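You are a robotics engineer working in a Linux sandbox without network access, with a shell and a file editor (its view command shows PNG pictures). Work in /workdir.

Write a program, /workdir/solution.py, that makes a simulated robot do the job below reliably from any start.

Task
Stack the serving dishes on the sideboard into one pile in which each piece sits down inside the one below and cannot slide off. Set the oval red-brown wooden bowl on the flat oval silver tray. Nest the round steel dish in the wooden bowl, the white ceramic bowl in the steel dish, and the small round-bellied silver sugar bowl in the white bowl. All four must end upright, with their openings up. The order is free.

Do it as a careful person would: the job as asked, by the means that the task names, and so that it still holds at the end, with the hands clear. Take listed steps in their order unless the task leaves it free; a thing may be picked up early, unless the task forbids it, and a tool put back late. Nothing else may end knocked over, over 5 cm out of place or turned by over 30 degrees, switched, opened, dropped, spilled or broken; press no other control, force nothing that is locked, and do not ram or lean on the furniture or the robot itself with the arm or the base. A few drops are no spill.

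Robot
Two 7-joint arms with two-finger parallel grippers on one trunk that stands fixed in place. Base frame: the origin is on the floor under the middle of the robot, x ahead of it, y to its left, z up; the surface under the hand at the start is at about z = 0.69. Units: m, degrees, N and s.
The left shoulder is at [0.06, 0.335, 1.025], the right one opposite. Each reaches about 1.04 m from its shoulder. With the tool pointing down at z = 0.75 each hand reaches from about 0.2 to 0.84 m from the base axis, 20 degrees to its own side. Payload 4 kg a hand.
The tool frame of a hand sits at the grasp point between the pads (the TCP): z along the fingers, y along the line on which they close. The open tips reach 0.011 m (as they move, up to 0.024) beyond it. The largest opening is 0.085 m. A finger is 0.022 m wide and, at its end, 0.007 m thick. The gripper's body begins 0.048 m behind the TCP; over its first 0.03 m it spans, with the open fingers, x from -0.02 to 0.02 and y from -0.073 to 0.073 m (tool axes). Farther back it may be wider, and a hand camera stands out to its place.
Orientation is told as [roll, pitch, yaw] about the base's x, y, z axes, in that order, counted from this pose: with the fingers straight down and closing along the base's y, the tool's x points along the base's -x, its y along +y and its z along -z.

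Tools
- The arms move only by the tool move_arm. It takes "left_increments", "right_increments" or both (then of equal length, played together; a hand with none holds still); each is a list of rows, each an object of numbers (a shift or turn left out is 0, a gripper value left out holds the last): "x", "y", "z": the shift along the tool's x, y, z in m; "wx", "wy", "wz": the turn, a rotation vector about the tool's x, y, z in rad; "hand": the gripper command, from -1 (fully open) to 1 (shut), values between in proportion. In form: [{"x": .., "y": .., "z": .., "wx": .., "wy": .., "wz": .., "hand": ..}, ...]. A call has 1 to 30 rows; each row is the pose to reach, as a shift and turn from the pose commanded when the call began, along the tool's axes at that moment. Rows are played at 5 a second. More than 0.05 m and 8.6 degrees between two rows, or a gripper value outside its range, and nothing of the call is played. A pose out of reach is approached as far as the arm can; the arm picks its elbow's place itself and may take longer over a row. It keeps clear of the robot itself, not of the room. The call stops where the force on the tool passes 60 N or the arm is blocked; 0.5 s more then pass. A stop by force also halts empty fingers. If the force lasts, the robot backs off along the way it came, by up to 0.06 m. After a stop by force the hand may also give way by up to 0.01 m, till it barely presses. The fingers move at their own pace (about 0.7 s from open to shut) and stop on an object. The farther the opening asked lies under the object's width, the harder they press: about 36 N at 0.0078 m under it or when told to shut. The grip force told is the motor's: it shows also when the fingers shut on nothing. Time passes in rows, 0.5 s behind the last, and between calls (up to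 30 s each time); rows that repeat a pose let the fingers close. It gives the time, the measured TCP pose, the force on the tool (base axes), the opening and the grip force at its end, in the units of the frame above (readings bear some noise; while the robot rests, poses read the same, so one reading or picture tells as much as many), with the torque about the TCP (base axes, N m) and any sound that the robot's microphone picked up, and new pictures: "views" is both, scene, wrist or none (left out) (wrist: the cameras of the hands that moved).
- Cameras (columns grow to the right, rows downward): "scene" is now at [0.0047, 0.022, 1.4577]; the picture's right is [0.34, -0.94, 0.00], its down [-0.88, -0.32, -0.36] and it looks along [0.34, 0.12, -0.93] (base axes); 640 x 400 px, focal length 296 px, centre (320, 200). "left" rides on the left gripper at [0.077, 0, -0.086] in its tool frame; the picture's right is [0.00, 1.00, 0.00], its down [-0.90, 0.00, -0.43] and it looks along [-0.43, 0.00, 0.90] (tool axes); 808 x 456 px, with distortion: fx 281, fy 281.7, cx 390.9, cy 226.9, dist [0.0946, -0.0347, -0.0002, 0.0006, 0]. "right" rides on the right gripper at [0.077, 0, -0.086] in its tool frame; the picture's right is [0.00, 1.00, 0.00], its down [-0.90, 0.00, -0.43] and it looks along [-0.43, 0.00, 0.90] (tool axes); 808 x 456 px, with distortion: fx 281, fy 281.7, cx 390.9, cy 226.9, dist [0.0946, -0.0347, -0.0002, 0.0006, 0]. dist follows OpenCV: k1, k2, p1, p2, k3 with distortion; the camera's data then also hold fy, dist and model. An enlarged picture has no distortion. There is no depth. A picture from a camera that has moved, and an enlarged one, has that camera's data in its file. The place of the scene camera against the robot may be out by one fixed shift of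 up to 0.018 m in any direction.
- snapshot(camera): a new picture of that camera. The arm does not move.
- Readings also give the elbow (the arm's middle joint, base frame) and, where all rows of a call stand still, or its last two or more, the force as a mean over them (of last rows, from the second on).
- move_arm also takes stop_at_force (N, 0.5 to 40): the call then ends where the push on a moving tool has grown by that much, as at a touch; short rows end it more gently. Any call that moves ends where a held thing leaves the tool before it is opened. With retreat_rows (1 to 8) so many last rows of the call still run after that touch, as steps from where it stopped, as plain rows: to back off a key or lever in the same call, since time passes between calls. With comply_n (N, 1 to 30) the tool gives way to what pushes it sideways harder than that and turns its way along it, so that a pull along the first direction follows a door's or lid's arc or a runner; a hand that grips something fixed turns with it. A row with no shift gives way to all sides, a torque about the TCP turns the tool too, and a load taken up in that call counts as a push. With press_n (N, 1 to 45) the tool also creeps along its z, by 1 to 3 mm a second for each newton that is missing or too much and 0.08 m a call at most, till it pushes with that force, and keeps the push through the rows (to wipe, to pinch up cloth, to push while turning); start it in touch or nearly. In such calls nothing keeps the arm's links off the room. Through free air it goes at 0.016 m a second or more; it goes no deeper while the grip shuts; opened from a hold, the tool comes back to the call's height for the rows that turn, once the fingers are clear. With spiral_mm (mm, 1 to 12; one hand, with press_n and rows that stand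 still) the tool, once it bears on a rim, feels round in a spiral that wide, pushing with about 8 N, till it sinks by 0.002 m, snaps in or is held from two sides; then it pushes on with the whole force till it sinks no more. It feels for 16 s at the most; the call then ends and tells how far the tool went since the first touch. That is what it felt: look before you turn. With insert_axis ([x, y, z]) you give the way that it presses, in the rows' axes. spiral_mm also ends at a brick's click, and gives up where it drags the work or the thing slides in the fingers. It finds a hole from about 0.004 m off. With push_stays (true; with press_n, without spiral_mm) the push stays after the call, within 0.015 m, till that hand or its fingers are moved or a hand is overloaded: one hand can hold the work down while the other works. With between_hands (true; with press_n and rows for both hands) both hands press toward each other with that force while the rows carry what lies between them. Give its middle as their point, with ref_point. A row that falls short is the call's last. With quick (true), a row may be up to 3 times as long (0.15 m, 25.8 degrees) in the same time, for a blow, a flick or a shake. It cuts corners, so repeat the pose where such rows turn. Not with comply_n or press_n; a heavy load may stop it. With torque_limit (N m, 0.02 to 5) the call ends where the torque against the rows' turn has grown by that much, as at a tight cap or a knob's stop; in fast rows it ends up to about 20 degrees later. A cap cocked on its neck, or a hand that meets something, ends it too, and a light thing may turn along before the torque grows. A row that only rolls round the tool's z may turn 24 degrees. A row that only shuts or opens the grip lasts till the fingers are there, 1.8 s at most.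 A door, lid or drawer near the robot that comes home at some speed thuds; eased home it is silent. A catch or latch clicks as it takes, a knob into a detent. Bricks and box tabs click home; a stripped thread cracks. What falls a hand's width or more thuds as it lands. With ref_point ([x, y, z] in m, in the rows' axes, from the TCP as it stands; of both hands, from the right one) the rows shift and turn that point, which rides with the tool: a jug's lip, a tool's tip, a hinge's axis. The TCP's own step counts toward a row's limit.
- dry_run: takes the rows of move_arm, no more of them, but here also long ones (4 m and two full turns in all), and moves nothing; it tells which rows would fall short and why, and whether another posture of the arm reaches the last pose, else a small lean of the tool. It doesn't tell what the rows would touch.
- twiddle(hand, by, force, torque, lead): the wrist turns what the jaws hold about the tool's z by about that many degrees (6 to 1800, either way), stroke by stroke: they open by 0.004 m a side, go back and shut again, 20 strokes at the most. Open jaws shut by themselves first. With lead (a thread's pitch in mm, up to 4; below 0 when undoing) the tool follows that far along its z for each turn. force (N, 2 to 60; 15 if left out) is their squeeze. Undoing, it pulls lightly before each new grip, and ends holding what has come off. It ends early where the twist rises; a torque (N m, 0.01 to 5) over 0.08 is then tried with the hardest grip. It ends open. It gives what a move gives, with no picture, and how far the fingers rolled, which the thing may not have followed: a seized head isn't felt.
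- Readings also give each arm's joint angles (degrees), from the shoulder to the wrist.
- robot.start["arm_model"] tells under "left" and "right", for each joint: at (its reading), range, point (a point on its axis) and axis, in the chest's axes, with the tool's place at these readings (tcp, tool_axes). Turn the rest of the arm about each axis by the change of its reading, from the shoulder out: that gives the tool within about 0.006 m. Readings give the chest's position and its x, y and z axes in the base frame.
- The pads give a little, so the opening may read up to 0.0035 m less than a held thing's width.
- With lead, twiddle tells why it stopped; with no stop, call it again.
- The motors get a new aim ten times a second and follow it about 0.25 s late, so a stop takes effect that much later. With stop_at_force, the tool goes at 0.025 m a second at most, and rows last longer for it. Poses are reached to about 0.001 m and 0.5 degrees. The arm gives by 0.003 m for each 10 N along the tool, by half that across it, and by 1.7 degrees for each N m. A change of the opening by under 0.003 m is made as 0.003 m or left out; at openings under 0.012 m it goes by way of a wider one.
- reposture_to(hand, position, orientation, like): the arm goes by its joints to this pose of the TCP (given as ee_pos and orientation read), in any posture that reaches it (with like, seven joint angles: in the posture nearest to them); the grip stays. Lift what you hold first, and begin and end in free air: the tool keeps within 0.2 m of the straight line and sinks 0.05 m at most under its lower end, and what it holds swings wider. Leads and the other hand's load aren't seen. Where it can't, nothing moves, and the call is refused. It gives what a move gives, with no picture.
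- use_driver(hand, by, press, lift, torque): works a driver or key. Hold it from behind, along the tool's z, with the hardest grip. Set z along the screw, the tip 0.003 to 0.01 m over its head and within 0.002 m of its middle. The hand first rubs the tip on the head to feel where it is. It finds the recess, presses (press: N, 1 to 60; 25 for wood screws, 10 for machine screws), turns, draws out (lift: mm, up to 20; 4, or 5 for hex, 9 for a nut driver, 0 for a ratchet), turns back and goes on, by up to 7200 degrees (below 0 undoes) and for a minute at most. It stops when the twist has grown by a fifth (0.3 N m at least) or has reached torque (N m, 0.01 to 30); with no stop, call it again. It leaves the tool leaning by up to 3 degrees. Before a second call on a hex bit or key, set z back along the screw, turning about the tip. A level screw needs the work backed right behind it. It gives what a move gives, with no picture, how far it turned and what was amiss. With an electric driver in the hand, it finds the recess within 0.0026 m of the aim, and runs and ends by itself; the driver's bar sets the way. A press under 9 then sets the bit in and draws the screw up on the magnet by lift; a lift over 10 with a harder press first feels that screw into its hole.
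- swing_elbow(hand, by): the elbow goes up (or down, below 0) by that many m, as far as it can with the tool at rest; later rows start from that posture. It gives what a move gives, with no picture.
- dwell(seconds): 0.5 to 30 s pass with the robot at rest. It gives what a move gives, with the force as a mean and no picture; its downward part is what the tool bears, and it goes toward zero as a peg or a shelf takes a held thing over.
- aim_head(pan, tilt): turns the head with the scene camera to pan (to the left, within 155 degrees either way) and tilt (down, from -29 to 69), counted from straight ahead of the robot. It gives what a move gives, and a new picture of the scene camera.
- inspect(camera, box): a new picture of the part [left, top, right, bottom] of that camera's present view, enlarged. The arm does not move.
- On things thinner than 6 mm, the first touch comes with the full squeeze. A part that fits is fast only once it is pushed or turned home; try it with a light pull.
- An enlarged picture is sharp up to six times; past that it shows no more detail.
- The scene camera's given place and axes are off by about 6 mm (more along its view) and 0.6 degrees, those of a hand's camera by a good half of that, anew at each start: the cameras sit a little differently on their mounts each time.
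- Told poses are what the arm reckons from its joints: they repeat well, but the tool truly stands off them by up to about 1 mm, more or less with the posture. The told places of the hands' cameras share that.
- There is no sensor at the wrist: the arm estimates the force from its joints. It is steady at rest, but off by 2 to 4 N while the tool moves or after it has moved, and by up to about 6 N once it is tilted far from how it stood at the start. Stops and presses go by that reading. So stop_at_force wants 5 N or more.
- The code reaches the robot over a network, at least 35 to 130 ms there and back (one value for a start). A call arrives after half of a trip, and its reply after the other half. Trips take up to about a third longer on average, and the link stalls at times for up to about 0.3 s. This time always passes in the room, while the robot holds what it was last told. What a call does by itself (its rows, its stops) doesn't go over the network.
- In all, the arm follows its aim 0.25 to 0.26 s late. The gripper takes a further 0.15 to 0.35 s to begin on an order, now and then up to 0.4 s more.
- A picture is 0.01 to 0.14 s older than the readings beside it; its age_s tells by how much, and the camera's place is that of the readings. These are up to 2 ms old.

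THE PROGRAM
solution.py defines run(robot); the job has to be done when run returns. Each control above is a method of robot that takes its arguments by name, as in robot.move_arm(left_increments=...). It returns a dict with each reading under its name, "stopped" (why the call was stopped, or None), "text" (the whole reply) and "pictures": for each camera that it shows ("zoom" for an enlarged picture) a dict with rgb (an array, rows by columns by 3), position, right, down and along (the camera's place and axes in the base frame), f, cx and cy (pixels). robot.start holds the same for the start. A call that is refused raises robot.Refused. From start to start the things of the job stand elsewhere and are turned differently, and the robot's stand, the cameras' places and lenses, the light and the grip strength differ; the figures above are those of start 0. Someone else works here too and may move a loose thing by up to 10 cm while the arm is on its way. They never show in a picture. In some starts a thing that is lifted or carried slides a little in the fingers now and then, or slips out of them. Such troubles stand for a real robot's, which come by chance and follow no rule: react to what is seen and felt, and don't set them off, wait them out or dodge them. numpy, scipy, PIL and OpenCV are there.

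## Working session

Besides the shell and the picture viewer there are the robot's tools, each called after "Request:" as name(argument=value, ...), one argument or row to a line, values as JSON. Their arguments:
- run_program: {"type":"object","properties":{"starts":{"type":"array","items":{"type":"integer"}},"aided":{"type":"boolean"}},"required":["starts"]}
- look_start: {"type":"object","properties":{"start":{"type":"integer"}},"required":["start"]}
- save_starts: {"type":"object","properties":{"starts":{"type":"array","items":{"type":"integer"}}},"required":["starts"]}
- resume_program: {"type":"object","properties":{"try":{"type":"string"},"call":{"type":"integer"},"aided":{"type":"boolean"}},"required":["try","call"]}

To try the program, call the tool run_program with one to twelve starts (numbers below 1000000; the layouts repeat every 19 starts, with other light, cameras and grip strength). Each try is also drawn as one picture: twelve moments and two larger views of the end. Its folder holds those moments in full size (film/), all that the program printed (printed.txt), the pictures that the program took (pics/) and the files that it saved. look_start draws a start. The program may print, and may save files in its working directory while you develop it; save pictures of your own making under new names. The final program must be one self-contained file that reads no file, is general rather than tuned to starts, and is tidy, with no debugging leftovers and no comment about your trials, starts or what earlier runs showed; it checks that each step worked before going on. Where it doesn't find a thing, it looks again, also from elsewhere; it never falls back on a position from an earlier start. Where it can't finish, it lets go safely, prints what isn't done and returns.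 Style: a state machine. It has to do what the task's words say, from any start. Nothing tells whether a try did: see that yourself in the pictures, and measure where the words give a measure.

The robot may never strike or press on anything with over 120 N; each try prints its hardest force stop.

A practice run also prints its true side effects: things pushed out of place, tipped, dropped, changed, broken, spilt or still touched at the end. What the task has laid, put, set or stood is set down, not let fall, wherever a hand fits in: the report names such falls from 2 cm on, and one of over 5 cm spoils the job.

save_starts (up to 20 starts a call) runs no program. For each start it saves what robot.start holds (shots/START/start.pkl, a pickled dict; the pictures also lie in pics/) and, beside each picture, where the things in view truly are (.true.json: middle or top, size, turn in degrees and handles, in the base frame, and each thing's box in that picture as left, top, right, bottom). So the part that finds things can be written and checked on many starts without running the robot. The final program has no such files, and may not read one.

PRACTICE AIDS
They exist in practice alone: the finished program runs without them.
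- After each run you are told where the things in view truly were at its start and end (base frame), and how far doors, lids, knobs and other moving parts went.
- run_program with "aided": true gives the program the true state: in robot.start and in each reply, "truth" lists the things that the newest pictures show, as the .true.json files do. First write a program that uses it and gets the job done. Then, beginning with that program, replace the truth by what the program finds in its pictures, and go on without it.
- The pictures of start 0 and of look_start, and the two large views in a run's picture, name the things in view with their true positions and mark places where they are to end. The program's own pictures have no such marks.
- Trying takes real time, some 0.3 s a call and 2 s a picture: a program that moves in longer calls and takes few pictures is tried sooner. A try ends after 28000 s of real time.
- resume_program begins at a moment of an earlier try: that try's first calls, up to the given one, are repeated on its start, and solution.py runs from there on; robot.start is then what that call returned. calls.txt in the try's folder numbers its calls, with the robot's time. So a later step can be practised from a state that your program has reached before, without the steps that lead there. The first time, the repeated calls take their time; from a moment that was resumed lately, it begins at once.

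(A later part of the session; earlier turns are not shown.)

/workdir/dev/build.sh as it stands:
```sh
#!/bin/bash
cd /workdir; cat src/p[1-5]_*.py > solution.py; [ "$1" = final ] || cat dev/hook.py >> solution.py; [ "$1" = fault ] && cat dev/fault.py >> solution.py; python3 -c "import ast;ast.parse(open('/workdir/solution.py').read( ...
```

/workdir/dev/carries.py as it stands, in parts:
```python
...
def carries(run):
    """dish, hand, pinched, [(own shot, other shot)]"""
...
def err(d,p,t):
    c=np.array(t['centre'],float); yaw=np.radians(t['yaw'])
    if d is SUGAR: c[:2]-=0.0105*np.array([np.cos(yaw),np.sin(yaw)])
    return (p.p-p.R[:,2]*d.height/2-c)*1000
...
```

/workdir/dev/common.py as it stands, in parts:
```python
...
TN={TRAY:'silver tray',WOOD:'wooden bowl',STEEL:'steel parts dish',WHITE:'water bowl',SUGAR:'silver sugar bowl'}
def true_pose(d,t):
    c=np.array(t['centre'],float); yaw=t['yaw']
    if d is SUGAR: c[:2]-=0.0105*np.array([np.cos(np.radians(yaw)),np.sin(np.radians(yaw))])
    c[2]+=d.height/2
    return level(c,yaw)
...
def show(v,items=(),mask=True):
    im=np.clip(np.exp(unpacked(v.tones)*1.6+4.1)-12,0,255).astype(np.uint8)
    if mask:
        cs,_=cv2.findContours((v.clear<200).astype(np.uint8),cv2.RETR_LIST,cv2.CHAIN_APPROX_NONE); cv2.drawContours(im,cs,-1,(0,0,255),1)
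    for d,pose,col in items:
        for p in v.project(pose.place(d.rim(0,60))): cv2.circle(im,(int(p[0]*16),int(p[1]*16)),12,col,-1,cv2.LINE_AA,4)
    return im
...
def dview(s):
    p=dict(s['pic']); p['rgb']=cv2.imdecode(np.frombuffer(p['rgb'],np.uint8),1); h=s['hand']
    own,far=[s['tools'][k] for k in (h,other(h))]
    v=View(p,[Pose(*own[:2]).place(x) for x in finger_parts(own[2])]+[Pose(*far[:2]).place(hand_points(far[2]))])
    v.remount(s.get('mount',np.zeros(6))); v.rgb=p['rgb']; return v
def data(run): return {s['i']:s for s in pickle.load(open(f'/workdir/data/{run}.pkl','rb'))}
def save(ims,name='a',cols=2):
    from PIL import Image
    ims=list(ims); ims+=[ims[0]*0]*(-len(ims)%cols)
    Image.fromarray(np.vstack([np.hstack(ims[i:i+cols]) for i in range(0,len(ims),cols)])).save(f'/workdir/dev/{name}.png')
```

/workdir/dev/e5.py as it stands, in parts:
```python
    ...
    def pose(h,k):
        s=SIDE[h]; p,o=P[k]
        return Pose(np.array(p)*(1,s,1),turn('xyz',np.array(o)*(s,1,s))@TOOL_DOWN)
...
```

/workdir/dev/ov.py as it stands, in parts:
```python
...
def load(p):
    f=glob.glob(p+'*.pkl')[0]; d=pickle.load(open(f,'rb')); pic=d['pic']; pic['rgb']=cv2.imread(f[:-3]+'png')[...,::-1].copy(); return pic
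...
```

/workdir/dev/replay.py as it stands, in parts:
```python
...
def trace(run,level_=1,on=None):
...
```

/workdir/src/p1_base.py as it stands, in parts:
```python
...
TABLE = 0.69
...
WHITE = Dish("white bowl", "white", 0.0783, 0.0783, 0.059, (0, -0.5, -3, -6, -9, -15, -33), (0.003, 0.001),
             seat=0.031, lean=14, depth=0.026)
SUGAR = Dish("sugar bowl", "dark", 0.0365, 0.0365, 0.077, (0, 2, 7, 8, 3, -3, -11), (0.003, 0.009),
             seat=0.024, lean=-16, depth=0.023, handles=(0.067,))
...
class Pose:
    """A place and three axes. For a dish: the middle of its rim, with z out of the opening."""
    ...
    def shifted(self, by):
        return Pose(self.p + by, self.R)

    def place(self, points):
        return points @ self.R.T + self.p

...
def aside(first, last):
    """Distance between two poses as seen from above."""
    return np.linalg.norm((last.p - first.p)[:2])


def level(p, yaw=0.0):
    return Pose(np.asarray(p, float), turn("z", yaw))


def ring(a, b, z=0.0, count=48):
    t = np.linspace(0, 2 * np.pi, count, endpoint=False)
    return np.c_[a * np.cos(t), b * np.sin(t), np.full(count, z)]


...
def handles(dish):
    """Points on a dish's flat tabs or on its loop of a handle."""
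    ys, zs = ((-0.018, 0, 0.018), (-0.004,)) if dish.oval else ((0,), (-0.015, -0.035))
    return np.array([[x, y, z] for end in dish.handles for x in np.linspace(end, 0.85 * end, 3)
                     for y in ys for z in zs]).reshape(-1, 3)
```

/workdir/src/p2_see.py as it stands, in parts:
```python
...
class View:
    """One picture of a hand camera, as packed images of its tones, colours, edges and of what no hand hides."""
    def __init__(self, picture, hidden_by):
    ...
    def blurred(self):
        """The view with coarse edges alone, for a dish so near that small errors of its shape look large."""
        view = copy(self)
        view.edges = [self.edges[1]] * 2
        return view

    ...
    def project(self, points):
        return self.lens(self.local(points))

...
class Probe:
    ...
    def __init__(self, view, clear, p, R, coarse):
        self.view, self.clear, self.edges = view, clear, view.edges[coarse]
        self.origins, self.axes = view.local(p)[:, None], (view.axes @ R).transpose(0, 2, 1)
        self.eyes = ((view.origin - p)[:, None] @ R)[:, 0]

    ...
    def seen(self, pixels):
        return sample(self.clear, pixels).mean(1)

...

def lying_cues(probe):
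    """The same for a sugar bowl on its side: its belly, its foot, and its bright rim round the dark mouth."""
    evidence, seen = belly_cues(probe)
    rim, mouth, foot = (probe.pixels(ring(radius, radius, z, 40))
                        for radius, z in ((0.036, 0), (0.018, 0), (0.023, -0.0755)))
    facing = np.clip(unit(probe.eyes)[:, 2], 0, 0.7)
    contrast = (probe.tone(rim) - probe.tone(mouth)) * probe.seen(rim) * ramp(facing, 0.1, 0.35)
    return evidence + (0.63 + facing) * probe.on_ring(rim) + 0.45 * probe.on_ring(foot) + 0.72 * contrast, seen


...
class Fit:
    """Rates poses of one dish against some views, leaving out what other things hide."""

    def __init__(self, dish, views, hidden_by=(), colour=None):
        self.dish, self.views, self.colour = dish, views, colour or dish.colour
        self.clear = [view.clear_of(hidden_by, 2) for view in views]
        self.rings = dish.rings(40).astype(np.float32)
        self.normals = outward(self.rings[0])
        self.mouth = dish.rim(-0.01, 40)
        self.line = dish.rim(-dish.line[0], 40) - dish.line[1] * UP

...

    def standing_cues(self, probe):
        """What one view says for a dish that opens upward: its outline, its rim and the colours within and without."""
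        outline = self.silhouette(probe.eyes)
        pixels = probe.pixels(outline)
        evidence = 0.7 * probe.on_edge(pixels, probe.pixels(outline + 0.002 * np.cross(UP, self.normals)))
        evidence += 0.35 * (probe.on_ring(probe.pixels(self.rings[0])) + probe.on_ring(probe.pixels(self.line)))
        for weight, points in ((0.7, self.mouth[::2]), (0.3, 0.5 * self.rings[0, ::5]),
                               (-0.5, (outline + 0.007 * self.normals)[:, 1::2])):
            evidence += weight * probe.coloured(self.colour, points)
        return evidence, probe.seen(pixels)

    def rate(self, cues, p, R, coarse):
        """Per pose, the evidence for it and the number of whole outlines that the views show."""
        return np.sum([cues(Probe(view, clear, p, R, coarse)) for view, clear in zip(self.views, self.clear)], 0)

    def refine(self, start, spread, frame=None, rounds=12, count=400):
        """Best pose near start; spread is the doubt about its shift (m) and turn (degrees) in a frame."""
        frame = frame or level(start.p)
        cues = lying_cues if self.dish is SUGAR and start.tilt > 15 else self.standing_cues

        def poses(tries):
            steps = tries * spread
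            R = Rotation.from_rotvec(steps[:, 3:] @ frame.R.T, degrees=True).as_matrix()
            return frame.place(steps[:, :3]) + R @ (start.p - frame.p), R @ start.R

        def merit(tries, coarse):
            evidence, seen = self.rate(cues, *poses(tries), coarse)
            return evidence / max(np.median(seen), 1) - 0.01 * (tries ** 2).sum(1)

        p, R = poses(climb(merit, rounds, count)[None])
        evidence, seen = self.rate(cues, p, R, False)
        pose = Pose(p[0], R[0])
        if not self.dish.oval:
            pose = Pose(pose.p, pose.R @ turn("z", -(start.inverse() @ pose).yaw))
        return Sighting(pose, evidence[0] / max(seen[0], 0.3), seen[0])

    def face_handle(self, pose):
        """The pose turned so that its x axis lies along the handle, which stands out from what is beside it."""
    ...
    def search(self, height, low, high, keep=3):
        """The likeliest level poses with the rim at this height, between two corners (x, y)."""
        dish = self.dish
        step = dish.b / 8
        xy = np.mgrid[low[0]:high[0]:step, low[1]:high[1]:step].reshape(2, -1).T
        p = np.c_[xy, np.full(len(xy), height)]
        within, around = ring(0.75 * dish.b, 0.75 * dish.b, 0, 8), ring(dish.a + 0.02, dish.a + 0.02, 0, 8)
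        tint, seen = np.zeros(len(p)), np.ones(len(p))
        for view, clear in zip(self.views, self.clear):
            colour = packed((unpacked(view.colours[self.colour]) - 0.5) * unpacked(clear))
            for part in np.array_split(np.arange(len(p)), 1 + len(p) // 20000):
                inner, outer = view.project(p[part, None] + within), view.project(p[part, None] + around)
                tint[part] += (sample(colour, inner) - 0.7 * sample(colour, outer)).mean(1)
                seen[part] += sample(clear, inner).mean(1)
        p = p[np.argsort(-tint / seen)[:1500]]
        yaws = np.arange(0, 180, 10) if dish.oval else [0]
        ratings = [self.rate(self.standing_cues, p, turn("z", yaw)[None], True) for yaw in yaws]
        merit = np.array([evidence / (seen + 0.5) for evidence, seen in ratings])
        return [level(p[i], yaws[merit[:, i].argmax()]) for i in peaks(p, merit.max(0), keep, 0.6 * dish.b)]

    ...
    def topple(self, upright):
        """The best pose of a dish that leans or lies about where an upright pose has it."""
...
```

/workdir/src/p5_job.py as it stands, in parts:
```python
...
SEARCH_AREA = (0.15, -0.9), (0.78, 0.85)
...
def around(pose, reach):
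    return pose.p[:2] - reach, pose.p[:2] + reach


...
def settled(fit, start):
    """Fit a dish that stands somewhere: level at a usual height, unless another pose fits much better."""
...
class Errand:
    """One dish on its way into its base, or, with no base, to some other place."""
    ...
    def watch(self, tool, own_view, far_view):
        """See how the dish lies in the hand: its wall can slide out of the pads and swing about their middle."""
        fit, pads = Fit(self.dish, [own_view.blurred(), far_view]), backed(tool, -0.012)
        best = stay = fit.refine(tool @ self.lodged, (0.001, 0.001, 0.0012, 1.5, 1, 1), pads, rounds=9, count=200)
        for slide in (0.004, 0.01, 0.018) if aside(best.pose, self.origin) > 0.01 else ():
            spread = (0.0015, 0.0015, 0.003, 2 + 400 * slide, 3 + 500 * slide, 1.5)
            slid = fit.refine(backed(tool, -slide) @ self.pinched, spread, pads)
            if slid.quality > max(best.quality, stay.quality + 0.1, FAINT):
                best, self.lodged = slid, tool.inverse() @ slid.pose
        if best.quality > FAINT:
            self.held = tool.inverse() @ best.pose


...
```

View /workdir/runs/022_start40/film.png

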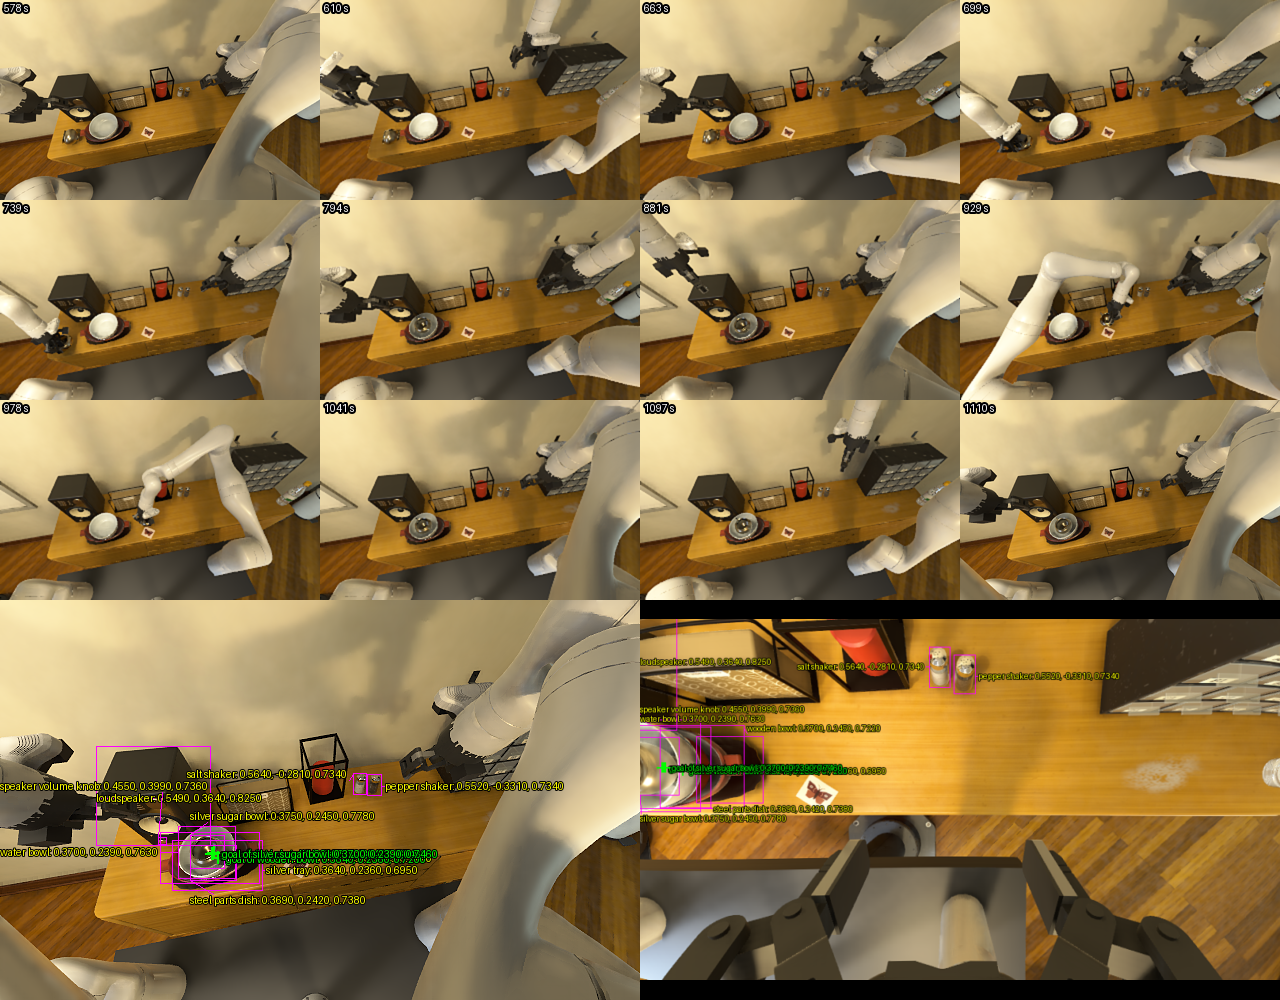

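```bash
cd /workdir && for r in runs/01[3789]_*; do grep -h "SURVEY sugar" $r/trace.txt | tail -1 | sed 's/|.*//' | sed "s#^#$r #"; done | cut -c1-140; cat dev/common.py; cat dev/ev7.py; cat dev/mkdata.py
```

```text
runs/013_start29 157 335s SURVEY sugar 1.23/3.7 e2,-2,0 t0/2 y-4 
runs/013_start30 153 334s SURVEY sugar 1.05/3.4 0.47/3.4 0.49/2.8 0.46/3.5 1.05/3.4 e0,2,-2 t0/2 y-3 
runs/013_start31 155 320s SURVEY sugar 1.24/3.8 e0,-2,3 t0/4 y-0 
runs/013_start32 177 384s SURVEY sugar 1.18/3.9 e0,2,0 t0/2 y-13 
runs/013_start33 151 328s SURVEY sugar 1.32/3.4 e0,0,0 t0/1 y5 
runs/013_start34 153 337s SURVEY sugar 1.15/3.9 e-2,0,-1 y3 
runs/013_start35 150 308s SURVEY sugar 1.24/2.9 e0,-3,0 y-1 
runs/013_start36 150 336s SURVEY sugar 1.28/3.9 e0,3,-4 t0/1 y1 
runs/013_start38 150 321s SURVEY sugar 1.10/2.9 0.66/3.6 0.64/2.3 0.68/2.2 1.11/2.9 e1,0,-4 t0/1 y-3 
runs/017_start40 158 429s SURVEY sugar 1.08/3.4 0.55/3.4 0.55/3.6 0.46/3.2 1.09/3.4 e-1,0,1 t0/1 y3 
runs/017_start47 182 477s SURVEY sugar 0.99/3.4 0.56/3.7 0.49/3.3 0.56/3.8 0.99/3.4 e-2,1,-4 t0/1 y-9 
runs/017_start49 176 479s SURVEY sugar 1.02/3.4 0.54/3.1 0.51/3.2 0.47/3.4 1.03/3.4 e2,-1,-2 y-7 
runs/018_start39 158 344s SURVEY sugar 1.21/3.6 e1,0,0 y1 
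runs/018_start41 166 353s SURVEY sugar 1.14/3.9 e-1,0,-2 t0/1 y4 
runs/018_start42 206 441s SURVEY sugar 1.13/3.5 e2,0,-4 y-11 
runs/018_start43 176 367s SURVEY sugar 1.24/3.9 e2,2,-4 t0/3 y-1 
runs/018_start44 156 341s SURVEY sugar 1.13/3.4 e1,3,-3 t0/1 y2 
runs/018_start45 172 370s SURVEY sugar 1.14/3.5 e-1,1,-4 y-5 
runs/018_start46 175 385s SURVEY sugar 1.25/3.5 e2,1,0 t0/1 y-1 
runs/018_start48 161 351s SURVEY sugar 1.25/3.8 e1,-1,-1 t0/1 y-5 
runs/019_start31 198 433s SURVEY sugar 1.16/3.8 e-1,0,-1 t0/1 y1 
runs/019_start42 152 342s SURVEY sugar 1.20/3.5 e1,0,0 t0/1 y-9 
runs/019_start50 176 378s SURVEY sugar -0.19/3.0 0.51/3.3 0.45/3.5 0.45/3.3 0.62/2.4 NONE 
runs/019_start51 157 338s SURVEY sugar 1.29/3.7 e1,1,-1 y-5 
runs/019_start52 156 360s SURVEY sugar 1.15/3.5 e-4,3,-4 t0/1 y2 
runs/019_start53 157 331s SURVEY sugar 1.30/3.9 e-1,-1,0 t0/1 y-0 
runs/019_start54 155 327s SURVEY sugar 1.22/2.9 e0,-1,0 t0/1 y-3 
runs/019_start55 153 348s SURVEY sugar 1.27/3.9 e0,1,0 t0/2 y4 
import sys,pickle,glob,time; sys.path.insert(0,'/workdir/dev')
exec(''.join(open(f).read() for f in sorted(glob.glob('/workdir/src/p*_*.py'))))
import ov
T=pickle.load(open('/workdir/dev/truth19.pkl','rb'))
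TN={TRAY:'silver tray',WOOD:'wooden bowl',STEEL:'steel parts dish',WHITE:'water bowl',SUGAR:'silver sugar bowl'}
def true_pose(d,t):
    c=np.array(t['centre'],float); yaw=t['yaw']
    if d is SUGAR: c[:2]-=0.0105*np.array([np.cos(np.radians(yaw)),np.sin(np.radians(yaw))])
    c[2]+=d.height/2
    return level(c,yaw)
def shots(run):
    """(call index, hand, picture, tool pose, opening, truth) for each hand picture of a run"""
    log=pickle.load(open(f'/workdir/runs/{run}/log.pkl','rb')); rd={}; out=[]
    for i,(name,kw,rep) in enumerate(log):
        rd.update(rep)
        for h,p in rep['pictures'].items():
            if h in SIDE and i:
                p=dict(p); p['rgb']=cv2.imdecode(np.frombuffer(p['rgb'],np.uint8),1)
                out.append((i,h,p,Pose(np.array(rd[h+'_ee_pos']),turn('xyz',rd[h+'_orientation'])@TOOL_DOWN),rd[h+'_grip_width'],{t['name']:t for t in rep.get('truth') or [] if 'centre' in t}))
    return out
def show(v,items=(),mask=True):
    im=np.clip(np.exp(unpacked(v.tones)*1.6+4.1)-12,0,255).astype(np.uint8)
    if mask:
        cs,_=cv2.findContours((v.clear<200).astype(np.uint8),cv2.RETR_LIST,cv2.CHAIN_APPROX_NONE); cv2.drawContours(im,cs,-1,(0,0,255),1)
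    for d,pose,col in items:
        for p in v.project(pose.place(d.rim(0,60))): cv2.circle(im,(int(p[0]*16),int(p[1]*16)),12,col,-1,cv2.LINE_AA,4)
    return im
def sweep(run,n=5):
    S=shots(run); out=[]; M={}
    for h in ('right','left'):
        vs=[mkview(p,t,w) for i,hh,p,t,w,_ in S if hh==h][:n]; M[h]=m=mount_error(vs)
        for v in vs: v.remount(m)
        out+=vs
    return out,M

def mkview(p,t,w): return View(p,[t.place(x) for x in finger_parts(w)])
def dview(s):
    p=dict(s['pic']); p['rgb']=cv2.imdecode(np.frombuffer(p['rgb'],np.uint8),1); h=s['hand']
    own,far=[s['tools'][k] for k in (h,other(h))]
    v=View(p,[Pose(*own[:2]).place(x) for x in finger_parts(own[2])]+[Pose(*far[:2]).place(hand_points(far[2]))])
    v.remount(s.get('mount',np.zeros(6))); v.rgb=p['rgb']; return v
def data(run): return {s['i']:s for s in pickle.load(open(f'/workdir/data/{run}.pkl','rb'))}
def save(ims,name='a',cols=2):
    from PIL import Image
    ims=list(ims); ims+=[ims[0]*0]*(-len(ims)%cols)
    Image.fromarray(np.vstack([np.hstack(ims[i:i+cols]) for i in range(0,len(ims),cols)])).save(f'/workdir/dev/{name}.png')
exec(open('/workdir/dev/carries.py').read())
import re
C=[]
for run in ['019_start50']+['020_start%d'%i for i in (39,40,41,43,44,45)]:
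    D=data(run); ks=sorted(D); seen=set()
    for l in open(f'/workdir/runs/{run}/trace.txt'):
        m=re.match(r'\s*(\d+)\s+\d+s (SURVEY|SWEEP)',l)
        if not m: continue
        end=max(k for k in ks if k<=int(m[1])); n=ks.index(end); use=ks[n-9:n+1] if m[2]=='SWEEP' else ks[n-3:n+1]
        for d in PILE[1:]:
            t=D[end]['truth'][TN[d]]; key=(d,m[2],t['tilt'])
            if t['tilt']>=8 and t['centre'][2]>.69 and key not in seen: seen.add(key); C.append((run,m[2],use,d))
for run,kind,use,d in C[int(sys.argv[1])::2]:
    D=data(run); tr=D[use[-1]]['truth']; t=tr[TN[d]]; V=[dview(D[i]) for i in use]
    hid=[true_pose(e,tr[TN[e]]).place(body(e)) for e in PILE[PILE.index(d)+1:]]
    f=Fit(d,V,hid); k=level(np.array(t['centre'])+(0.03,-0.05,0)); t0=time.time()
    starts=f.search(TABLE+d.height,*around(k,0.16))+(f.search(piled_height(d),*around(true_pose(WOOD,tr[TN[WOOD]]),0.12),keep=1) if d is not WOOD else [])
    S=sorted((settled(f,s) for s in starts),key=lambda s:-s.support); t1=time.time()
    T=[f.topple(s) for s in (f.search_belly(*around(k,0.25)) if d is SUGAR else [s2 for s2 in starts])]
    fmt=lambda s:'q%.2f/%.1f t%.0f e%.0f'%(s.quality,s.seen,s.pose.tilt,np.linalg.norm(err(d,s.pose,t)))
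    print(run[-2:],use[-1],kind,d.name[:5],'tilt',t['tilt'],'| now',fmt(S[0]),'| topple',' ; '.join(map(fmt,T)),'| %.0fs'%(time.time()-t1),flush=True)
"""mkdata.py RUN..: all hand pictures of aided runs with truth and the mount correction -> data/RUN.pkl"""
exec(open('/workdir/dev/common.py').read())
import os; os.makedirs('/workdir/data',exist_ok=True)
for run in sys.argv[1:]:
    log=pickle.load(open(f'/workdir/runs/{run}/log.pkl','rb')); rd={}; out=[]; truth={}
    for i,(name,kw,rep) in enumerate(log):
        rd.update(rep); fresh={t['name']:t for t in rep.get('truth') or [] if 'centre' in t}; truth={**truth,**fresh}
        if name=='snapshot' and kw['camera'] in SIDE:
            h=kw['camera']; tools={k:(np.array(rd[k+'_ee_pos']),turn('xyz',rd[k+'_orientation'])@TOOL_DOWN,rd[k+'_grip_width']) for k in SIDE}
            out.append(dict(i=i,hand=h,pic=rep['pictures'][h],tools=tools,truth=truth,fresh=set(fresh)))
    M={}
    for h in SIDE:
        S=[s for s in out if s['hand']==h][:5]; M[h]=mount_error([dview(s) for s in S],Pose(*S[-1]['tools'][h][:2]))
    for s in out: s['mount']=M[s['hand']]
    pickle.dump(out,open(f'/workdir/data/{run}.pkl','wb')); print(run,len(out),{h:np.round(M[h]*1000,1).tolist() for h in M})
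```

```bash
cd /workdir && python3 dev/mkdata.py 022_start40 && cat > dev/t1.py <<'E'
exec(open('/workdir/dev/common.py').read())
D=data('022_start40'); ks=[k for k in sorted(D) if 73<=k<=84]; print(ks)
V=[dview(D[k]) for k in ks]; t=D[ks[-1]]['truth'][TN[SUGAR]]; tp=true_pose(SUGAR,t); print(t)
f=Fit(SUGAR,V); s=settled(f,tp); print(s.quality,s.pose.p-tp.p)
for v in V:
    g=Fit(SUGAR,[v]); print([np.round(g.rate(c,tp.p[None],tp.R[None],False)[:,0],2) for c in (g.standing_cues,lying_cues)])
ims=[]
for v in V:
    im=show(v,[(SUGAR,tp,(0,255,0))]); c=v.project(tp.p).astype(int); im=cv2.copyMakeBorder(im,150,150,150,150,0)[c[1]+30:c[1]+270,c[0]+30:c[0]+270]
    ims.append(cv2.resize(im,None,fx=2,fy=2))
save(ims)
E
python3 dev/t1.py
```

```text
022_start40 68 {'left': [0.4, 1.6, 3.9, -3.6, -3.9, 4.8], 'right': [1.9, -1.3, -3.3, -3.4, 0.7, -2.4]}
[76, 77, 83, 84]
{'name': 'silver sugar bowl', 'centre': [0.378, 0.248, 0.778], 'size': [0.113, 0.089, 0.077], 'yaw': 35.0, 'tilt': 1, 'foot_top_z': [0.738, 0.817]}
0.7690692 [-0.00258905  0.00130487 -0.0025    ]
[array([0.68, 0.88], dtype=float32), array([1.43, 0.9 ])]
[array([0.54, 1.  ], dtype=float32), array([1.31, 1.  ])]
[array([1.09, 1.  ], dtype=float32), array([1.35, 1.  ])]
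[array([0.25, 0.48], dtype=float32), array([0.48, 0.52])]
```

View /workdir/dev/a.png

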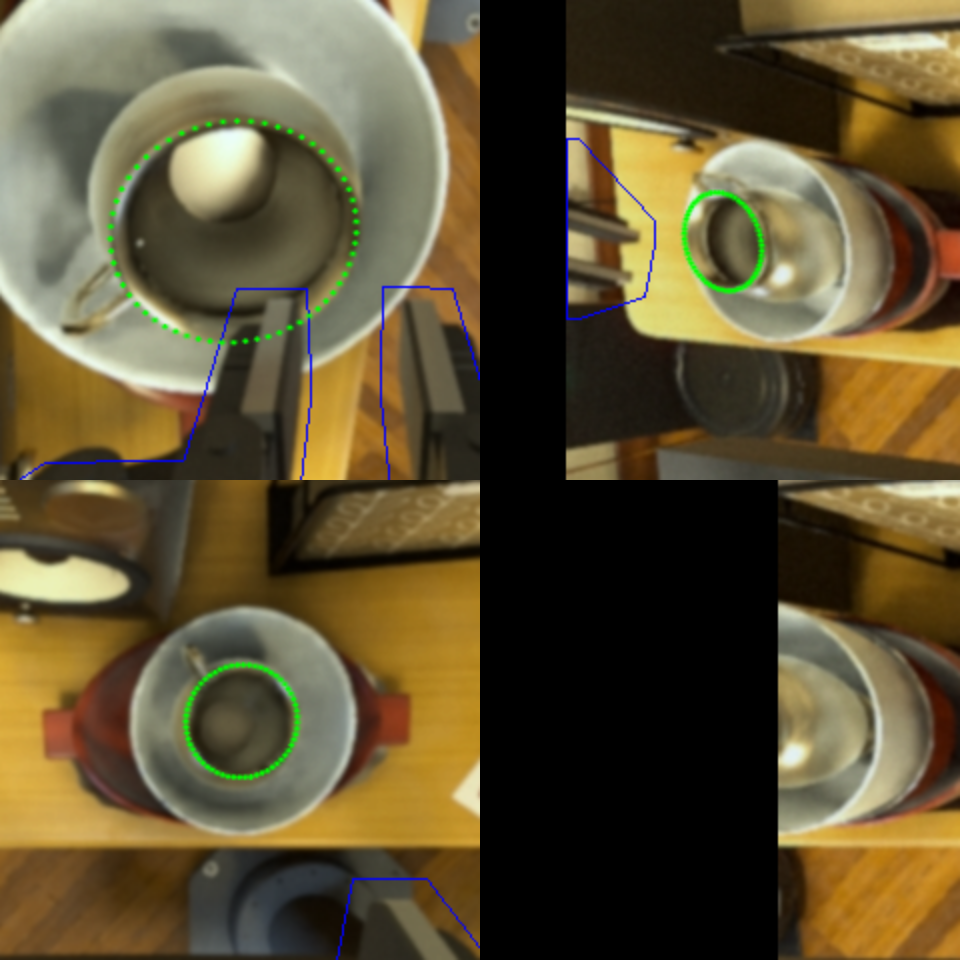

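```bash
cd /workdir && ls data | tr '\n' ' '; cat dev/carries.py; ls dev; cat dev/ev6.py
```

```text
006_start19.pkl 006_start26.pkl 006_start30.pkl 006_start37.pkl 007_start19.pkl 008_start19.pkl 008_start37.pkl 009_start19.pkl 009_start26.pkl 009_start30.pkl 009_start37.pkl 010_start19.pkl 010_start26.pkl 010_start37.pkl 011_start20.pkl 011_start21.pkl 011_start26.pkl 011_start37.pkl 012_start22.pkl 012_start23.pkl 012_start24.pkl 012_start25.pkl 012_start27.pkl 012_start28.pkl 013_start29.pkl 013_start30.pkl 013_start31.pkl 013_start32.pkl 013_start33.pkl 013_start34.pkl 013_start35.pkl 013_start36.pkl 013_start38.pkl 018_start39.pkl 018_start41.pkl 018_start42.pkl 018_start43.pkl 018_start44.pkl 018_start45.pkl 018_start46.pkl 018_start48.pkl 019_start31.pkl 019_start42.pkl 019_start50.pkl 019_start51.pkl 019_start52.pkl 019_start53.pkl 019_start54.pkl 019_start55.pkl 020_start39.pkl 020_start40.pkl 020_start41.pkl 020_start43.pkl 020_start44.pkl 020_start45.pkl 022_start40.pkl exec(open('/workdir/dev/common.py').read())
cv2.setNumThreads(1)
def carries(run):
    """dish, hand, pinched, [(own shot, other shot)]"""
    log=pickle.load(open(f'/workdir/runs/{run}/log.pkl','rb')); D=data(run); rd={}; tr={}; out=[]; cur=None
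    for i,(n,kw,rep) in enumerate(log):
        before=dict(tr); rd.update({k:v for k,v in rep.items() if k!='pictures'}); tr.update({t['name']:t for t in rep.get('truth') or [] if 'centre' in t})
        hs=[h for h in SIDE if rd[h+'_grip_force']>8 and 0.001<rd[h+'_grip_width']<0.016]
        if hs and not cur:
            h=hs[0]; tool=Pose(np.array(rd[h+'_ee_pos']),turn('xyz',rd[h+'_orientation'])@TOOL_DOWN)
            d=min(PILE[1:],key=lambda d:np.linalg.norm(true_pose(d,before[TN[d]]).place(d.rim())-tool.p,axis=1).min())
            cur=(d,h,tool.inverse()@true_pose(d,before[TN[d]]),[]); out.append(cur)
        if not hs: cur=None
        if cur and i in D and D[i]['hand']==cur[1] and i+1 in D: cur[3].append((D[i],D[i+1]))
    return out
def err(d,p,t):
    c=np.array(t['centre'],float); yaw=np.radians(t['yaw'])
    if d is SUGAR: c[:2]-=0.0105*np.array([np.cos(yaw),np.sin(yaw)])
    return (p.p-p.R[:,2]*d.height/2-c)*1000
RUNS='011_start20 011_start21 011_start26 011_start37 012_start22 012_start23 012_start24 012_start25 012_start27 012_start28'.split()
a.png
b.png
brief.py
build.sh
calls.py
carries.py
cmp.py
col.py
col2.py
common.py
crop.py
e1.py
e2.py
e3.py
e4.py
e5.py
ev1.py
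ev2.py
ev3.py
ev4.py
ev4b.py
ev5.py
ev6.py
ev6b.py
ev7.py
fa.pkl
fault.py
fb.pkl
feat.py
feat2.py
fit1.py
fit2.pkl
fit2.py
fit3.py
fit4.py
fit5.py
fit6.py
fit7.py
fit8.py
hook.py
lib0.py
m0.png
m12.png
m18.png
m6.png
mem.py
mkdata.py
mont.py
o1.txt
o2.txt
ov.py
replay.py
sum.py
t1.py
t10.py
t11.py
t12.py
t13.py
t14.py
t15.py
t2.py
t20.py
t21.py
t22.py
t23.py
t24.py
t25.py
t26.py
t3.py
t4.py
t5.py
t6.py
t7.py
t8.py
t9.py
tipped.pkl
tp.py
tr.py
truth19.pkl
exec(open('/workdir/dev/carries.py').read())
RUNS=sorted(f[14:-4] for f in glob.glob('/workdir/data/01[2389]*'))
rng=np.random.default_rng(0); res=[]
for run in RUNS[int(sys.argv[1])::2]:
    D=data(run); ks=sorted(D)
    for n,i in enumerate(ks):
        s=D[i]; t=s['truth'].get(TN[SUGAR]); h=s['hand']
        if not t or t['tilt']>4 or TN[SUGAR] not in s['fresh']: continue
        tp=true_pose(SUGAR,t); tool=Pose(*s['tools'][h][:2]); w=s['tools'][h][2]; d=np.linalg.norm(tool.p-tp.p)
        kind='reach' if d<0.11 and 0.03<w<0.04 else 'after' if d<0.13 and 0.018<w<0.03 else 'rest' if abs(tool.p[2]-1.09)<.003 and abs(tool.p[0]-.31)<.003 and h=='left' and n%3==0 else None
        if not kind: continue
        if kind=='reach': kind+='1' if d>0.06 else '2'
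        v=dview(s); st=tp.shifted(rng.normal(0,.002,3)*(1,1,0)); off=tp.shifted(ring(1,1,0,8)[rng.integers(8)]*rng.uniform(.03,.1))
        for name,f in (('old',Fit(SUGAR,[v])),('new',SugarFit(SUGAR,[v])),('blur',SugarFit(SUGAR,[v.blurred()]))):
            a=f.refine(st,(0.006,0.006,0,0,0,5),rounds=9,count=200); b=f.refine(off,(0.006,0.006,0,0,0,5),rounds=9,count=200)
            res.append((kind,name,a.quality,a.seen,aside(a.pose,tp)*1e3,b.quality if aside(b.pose,tp)>0.015 else 0,run,i))
pickle.dump(res,open('/tmp/r%s.pkl'%sys.argv[1],'wb'))
```

```bash
cd /workdir && cat > dev/ev8.py <<'E'
exec(open('/workdir/dev/carries.py').read())
import re
class LF(Fit):
    def standing_cues(s,probe): return lying_cues(probe)
RUNS=sorted(f[14:-4] for f in glob.glob('/workdir/data/0[12]*'))[7:]
rng=np.random.default_rng(0); res=[]
for run in RUNS[int(sys.argv[1])::2]:
    D=data(run); ks=sorted(D); G=[]
    try: L=open(f'/workdir/runs/{run}/trace.txt').readlines()
    except: continue
    for l in L:
        m=re.match(r'\s*(\d+)\s+\d+s (SURVEY|SWEEP|REACH)',l)
        if not m or not [k for k in ks if k<=int(m[1])]: continue
        end=max(k for k in ks if k<=int(m[1])); n=ks.index(end)
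        if m[2]=='REACH':
            t=D[end]['truth'].get(TN[SUGAR])
            if t and np.linalg.norm(D[end]['tools'][D[end]['hand']][0]-t['centre'])<0.08: G+=[('reach1',[ks[n-1]]),('reach2',[end])]
        else: G.append((m[2],ks[max(n-9,0):n+1] if m[2]=='SWEEP' else ks[n-3:n+1]))
    su=[g for g in G if g[0]=='SURVEY']
    G=[g for g in G if g[0]!='SURVEY']+su[:1]+su[-1:]
    for kind,use in G:
        t=D[use[-1]]['truth'].get(TN[SUGAR])
        if not t or t['tilt']>4 or t['centre'][2]<.7: continue
        tp=true_pose(SUGAR,t); V=[dview(D[i]) for i in use]
        if kind=='SURVEY' and tp.p[2]>0.79: kind='nested'
        st=tp.shifted(rng.normal(0,.002,3)*(1,1,0)); off=tp.shifted(ring(1,1,0,8)[rng.integers(8)]*rng.uniform(.03,.1))
        for name,f in (('old',Fit(SUGAR,V)),('new',LF(SUGAR,V))):
            a=f.refine(st,(0.006,0.006,0,0,0,5),rounds=9,count=200); b=f.refine(off,(0.006,0.006,0,0,0,5),rounds=9,count=200)
            fr=f.refine(st,(0.006,0.006,0.005,6,6,5))
            fq=0
            if kind in('SWEEP','SURVEY','nested'):
                S=[f.refine(s,(0.006,0.006,0,0,0,5),rounds=9,count=200) for s in f.search(TABLE+SUGAR.height,*(SEARCH_AREA if kind=='SWEEP' else around(tp,.16)))]
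                fq=max([s.quality for s in S if aside(s.pose,tp)>0.015 and s.seen>1]+[0]); hit=min(aside(s.pose,tp) for s in S)
            else: hit=0
            res.append((kind,name,a.quality,a.seen,aside(a.pose,tp)*1e3,b.quality if aside(b.pose,tp)>0.015 else 0,fr.quality-a.quality,fr.pose.tilt,fq,hit*1e3,run,use[-1]))
pickle.dump(res,open('/tmp/r%s.pkl'%sys.argv[1],'wb'))
E
cat > dev/ev8b.py <<'E'
import pickle,numpy as np
R=sum((pickle.load(open('/tmp/r%d.pkl'%i,'rb')) for i in (0,1)),[])
for kind in sorted({r[0] for r in R}):
  for name in sorted({r[1] for r in R}):
    A=np.array([r[2:10] for r in R if r[0]==kind and r[1]==name],float)
    if len(A): 
      p=lambda i,qs:'/'.join('%.2f'%x for x in np.percentile(A[:,i],qs))
      print(kind,name,len(A),'q',p(0,[0,10,50]),'err',p(2,[50,90,100]),'off',p(3,[50,100]),'gain',p(4,[50,100]),'tilt',p(5,[50,90,100]),'false',p(6,[50,100]),'hit',p(7,[90,100]))
E
time (timeout 560 python3 dev/ev8.py 0 & timeout 560 python3 dev/ev8.py 1; wait); python3 dev/ev8b.py
```

```text
SURVEY new 38 q 1.27/1.56/1.69 err 2.34/3.41/5.25 off 0.10/0.57 gain 0.07/0.20 tilt 2.18/3.61/5.08 false 0.00/0.62 hit 3.34/5.27
SURVEY old 38 q 0.75/0.89/1.17 err 1.71/3.33/6.79 off -0.08/0.31 gain 0.04/0.14 tilt 3.84/5.86/11.85 false 0.48/0.64 hit 3.15/6.87
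SWEEP new 40 q 1.52/1.57/1.67 err 1.85/3.14/4.42 off 0.11/0.33 gain 0.05/0.12 tilt 1.67/2.24/4.55 false 0.40/0.52 hit 2.95/4.05
SWEEP old 40 q 1.07/1.15/1.22 err 1.90/2.84/3.38 off -0.06/0.21 gain 0.03/0.07 tilt 2.57/3.75/11.66 false 0.62/0.69 hit 3.05/3.72
nested new 32 q 1.28/1.56/1.70 err 1.45/3.25/6.75 off 0.20/0.50 gain 0.11/0.30 tilt 1.93/3.27/4.95 false 0.66/0.80 hit 49.98/64.16
nested old 32 q 0.94/1.13/1.22 err 1.53/3.07/3.65 off 0.00/0.52 gain 0.02/0.10 tilt 7.91/9.64/10.70 false 0.61/0.69 hit 110.79/119.53
reach1 new 41 q 1.36/1.73/1.87 err 2.20/3.30/4.86 off 0.32/0.73 gain 0.16/0.35 tilt 2.01/3.14/5.42 false 0.00/0.00 hit 0.00/0.00
reach1 old 41 q 0.64/1.24/1.39 err 1.68/2.71/3.67 off 0.00/0.98 gain 0.11/0.25 tilt 2.11/4.66/5.46 false 0.00/0.00 hit 0.00/0.00
reach2 new 41 q 1.03/1.33/1.57 err 1.76/2.75/4.51 off 0.26/0.97 gain 0.24/0.49 tilt 1.69/4.03/6.85 false 0.00/0.00 hit 0.00/0.00
reach2 old 41 q 0.68/1.09/1.26 err 1.55/2.86/3.72 off 0.34/0.85 gain 0.08/0.24 tilt 2.10/6.05/8.31 false 0.00/0.00 hit 0.00/0.00
real	4m30.881s
user	8m32.307s
sys	0m9.658s
```

```bash
cd /workdir && cat > dev/ev9.py <<'E'
exec(open('/workdir/dev/carries.py').read())
RUNS=sorted(f[14:-4] for f in glob.glob('/workdir/data/0[12]*'))[3:]
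old=Fit.standing_cues; bl=View.blurred; res=[]
for run in RUNS[int(sys.argv[1])::2]:
    for d,h,pin,pairs in carries(run):
        if d is not SUGAR or not pairs or pairs[0][0]['truth'][TN[d]]['tilt']>10: continue
        VV=[(dview(a),dview(b)) for a,b in pairs]
        for name in ('old','new','sharp'):
            Fit.standing_cues=old if name=='old' else (lambda s,p:lying_cues(p))
            View.blurred=(lambda s:s) if name=='sharp' else bl
            e=Errand(d,WHITE,h,pin,Pose(*pairs[0][0]['tools'][h][:2])@pin,None)
            for (a,b),(va,vb) in zip(pairs,VV):
                tool=Pose(*a['tools'][h][:2]); e.watch(tool,va,vb); t=a['truth'][TN[d]]; p=tool@e.held
                f=Fit(d,[va.blurred(),vb]); ev,seen=f.rate(f.standing_cues,p.p[None],p.R[None],False)
                slid=np.linalg.norm(err(d,tool@pin,t))
                res.append((name,slid,np.linalg.norm(err(d,p,t)),abs(p.tilt-t['tilt']),ev[0]/seen[0],e.loose,run,a['i']))
pickle.dump(res,open('/tmp/r%s.pkl'%sys.argv[1],'wb'))
E
time (timeout 560 python3 dev/ev9.py 0 & timeout 560 python3 dev/ev9.py 1; wait); python3 - <<'E'
import pickle,numpy as np
R=sum((pickle.load(open('/tmp/r%d.pkl'%i,'rb')) for i in (0,1)),[])
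for name in ('old','new','sharp'):
  for lab,c in (('firm',lambda s:s<4),('slid',lambda s:s>=4)):
    A=np.array([r[1:6] for r in R if r[0]==name and c(r[1])],float)
    p=lambda i,qs:'/'.join('%.2f'%x for x in np.percentile(A[:,i],qs))
    print(name,lab,len(A),'slid',p(0,[50,100]),'err',p(1,[50,90,100]),'tilt',p(2,[50,90,100]),'q',p(3,[0,10,50]),'loose',A[:,4].sum())
E
```

```text
old firm 73 slid 3.07/3.99 err 1.66/2.67/11.10 tilt 1.00/3.26/4.54 q 0.67/0.81/0.95 loose 0.0
old slid 33 slid 5.30/29.30 err 2.91/5.40/11.59 tilt 1.11/5.00/10.01 q 0.64/0.81/1.01 loose 4.0
new firm 73 slid 3.07/3.99 err 2.42/5.62/15.52 tilt 0.91/3.75/26.23 q 0.70/1.05/1.28 loose 3.0
new slid 33 slid 5.30/29.30 err 3.01/5.44/14.80 tilt 0.98/4.54/34.33 q 0.63/1.02/1.33 loose 4.0
sharp firm 73 slid 3.07/3.99 err 2.53/6.77/11.23 tilt 1.01/3.51/19.57 q 0.59/0.93/1.18 loose 3.0
sharp slid 33 slid 5.30/29.30 err 3.29/5.92/13.15 tilt 1.32/4.95/16.64 q 0.54/0.89/1.23 loose 5.0
real	1m13.990s
user	2m17.090s
sys	0m3.167s
```

```bash
cd /workdir && python3 - <<'E'
s=open('src/p2_see.py').read()
s=s.replace('''def lying_cues(probe):
    """The same for a sugar bowl on its side: its belly, its foot, and its bright rim round the dark mouth."""''','''def sugar_cues(probe):
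    """The same for all of it, standing or lying: its belly, its foot, and its bright rim round the dark mouth."""''')
s=s.replace('''    def __init__(self, dish, views, hidden_by=(), colour=None):
        self.dish, self.views, self.colour = dish, views, colour or dish.colour
''','''    def __init__(self, dish, views, hidden_by=(), colour=None, in_hand=False):
        self.dish, self.views, self.colour = dish, views, colour or dish.colour
        self.cues = sugar_cues if dish is SUGAR and not in_hand else self.rim_cues
''')
s=s.replace("def standing_cues(self, probe):","def rim_cues(self, probe):")
s=s.replace("        cues = lying_cues if self.dish is SUGAR and start.tilt > 15 else self.standing_cues\n","")
s=s.replace("self.rate(cues, *poses(tries), coarse)","self.rate(self.cues, *poses(tries), coarse)").replace("self.rate(cues, p, R, False)","self.rate(self.cues, p, R, False)").replace("self.rate(self.standing_cues, p,","self.rate(self.cues, p,")
open('src/p2_see.py','w').write(s)
s=open('src/p5_job.py').read()
s=s.replace("Fit(self.dish, [own_view.blurred(), far_view])","Fit(self.dish, [own_view.blurred(), far_view], in_hand=True)")
open('src/p5_job.py','w').write(s)
E
grep -n "cues" src/*.py; dev/build.sh; cat > dev/t1.py <<'E'
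exec(open('/workdir/dev/common.py').read())
D=data('022_start40'); ks=[k for k in sorted(D) if k<=26]; print(ks)
V=[dview(D[k]) for k in ks]; t=D[ks[-1]]['truth'][TN[SUGAR]]; print(t)
f=Fit(SUGAR,V); s=f.topple(level([*t['centre'][:2],TABLE+.077])); print(s.quality,s.pose.p,s.pose.R[:,2]); p=f.face_handle(s.pose); print(p.R[:,0])
ims=[]
for v in V[:5]+[dview(D[35])]:
    im=show(v,[(SUGAR,p,(0,255,0))]); 
    for q in v.project(p.place(handles(SUGAR))): cv2.circle(im,(int(q[0]),int(q[1])),1,(255,0,0),-1)
    c=v.project(p.p).astype(int); im=cv2.copyMakeBorder(im,150,150,150,150,0)[c[1]+70:c[1]+230,c[0]+70:c[0]+230]
    ims.append(cv2.resize(im,(400,400)))
save(ims,cols=3)
E
python3 dev/t1.py
```

```text
src/p2_see.py:243:def belly_cues(probe):
src/p2_see.py:254:def sugar_cues(probe):
src/p2_see.py:256:    evidence, seen = belly_cues(probe)
src/p2_see.py:278:        self.cues = sugar_cues if dish is SUGAR and not in_hand else self.rim_cues
src/p2_see.py:291:    def rim_cues(self, probe):
src/p2_see.py:302:    def rate(self, cues, p, R, coarse):
src/p2_see.py:304:        return np.sum([cues(Probe(view, clear, p, R, coarse)) for view, clear in zip(self.views, self.clear)], 0)
src/p2_see.py:316:            evidence, seen = self.rate(self.cues, *poses(tries), coarse)
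src/p2_see.py:320:        evidence, seen = self.rate(self.cues, p, R, False)
src/p2_see.py:357:        ratings = [self.rate(self.cues, p, turn("z", yaw)[None], True) for yaw in yaws]
src/p2_see.py:366:        evidence, seen = np.hstack([self.rate(belly_cues, part, np.eye(3)[None], True) for part in parts])
1352 solution.py
[8, 10, 12, 14, 16, 18, 20, 22, 24, 26]
{'name': 'silver sugar bowl', 'centre': [0.366, 0.445, 0.724], 'size': [0.113, 0.089, 0.077], 'yaw': 31.0, 'tilt': 60, 'foot_top_z': [0.642, 0.805]}
1.0620209068285675 [0.3570935  0.47715992 0.74964225] [-0.06192837  0.86803266  0.49262987]
[-0.58942342 -0.43012178  0.68379476]
```

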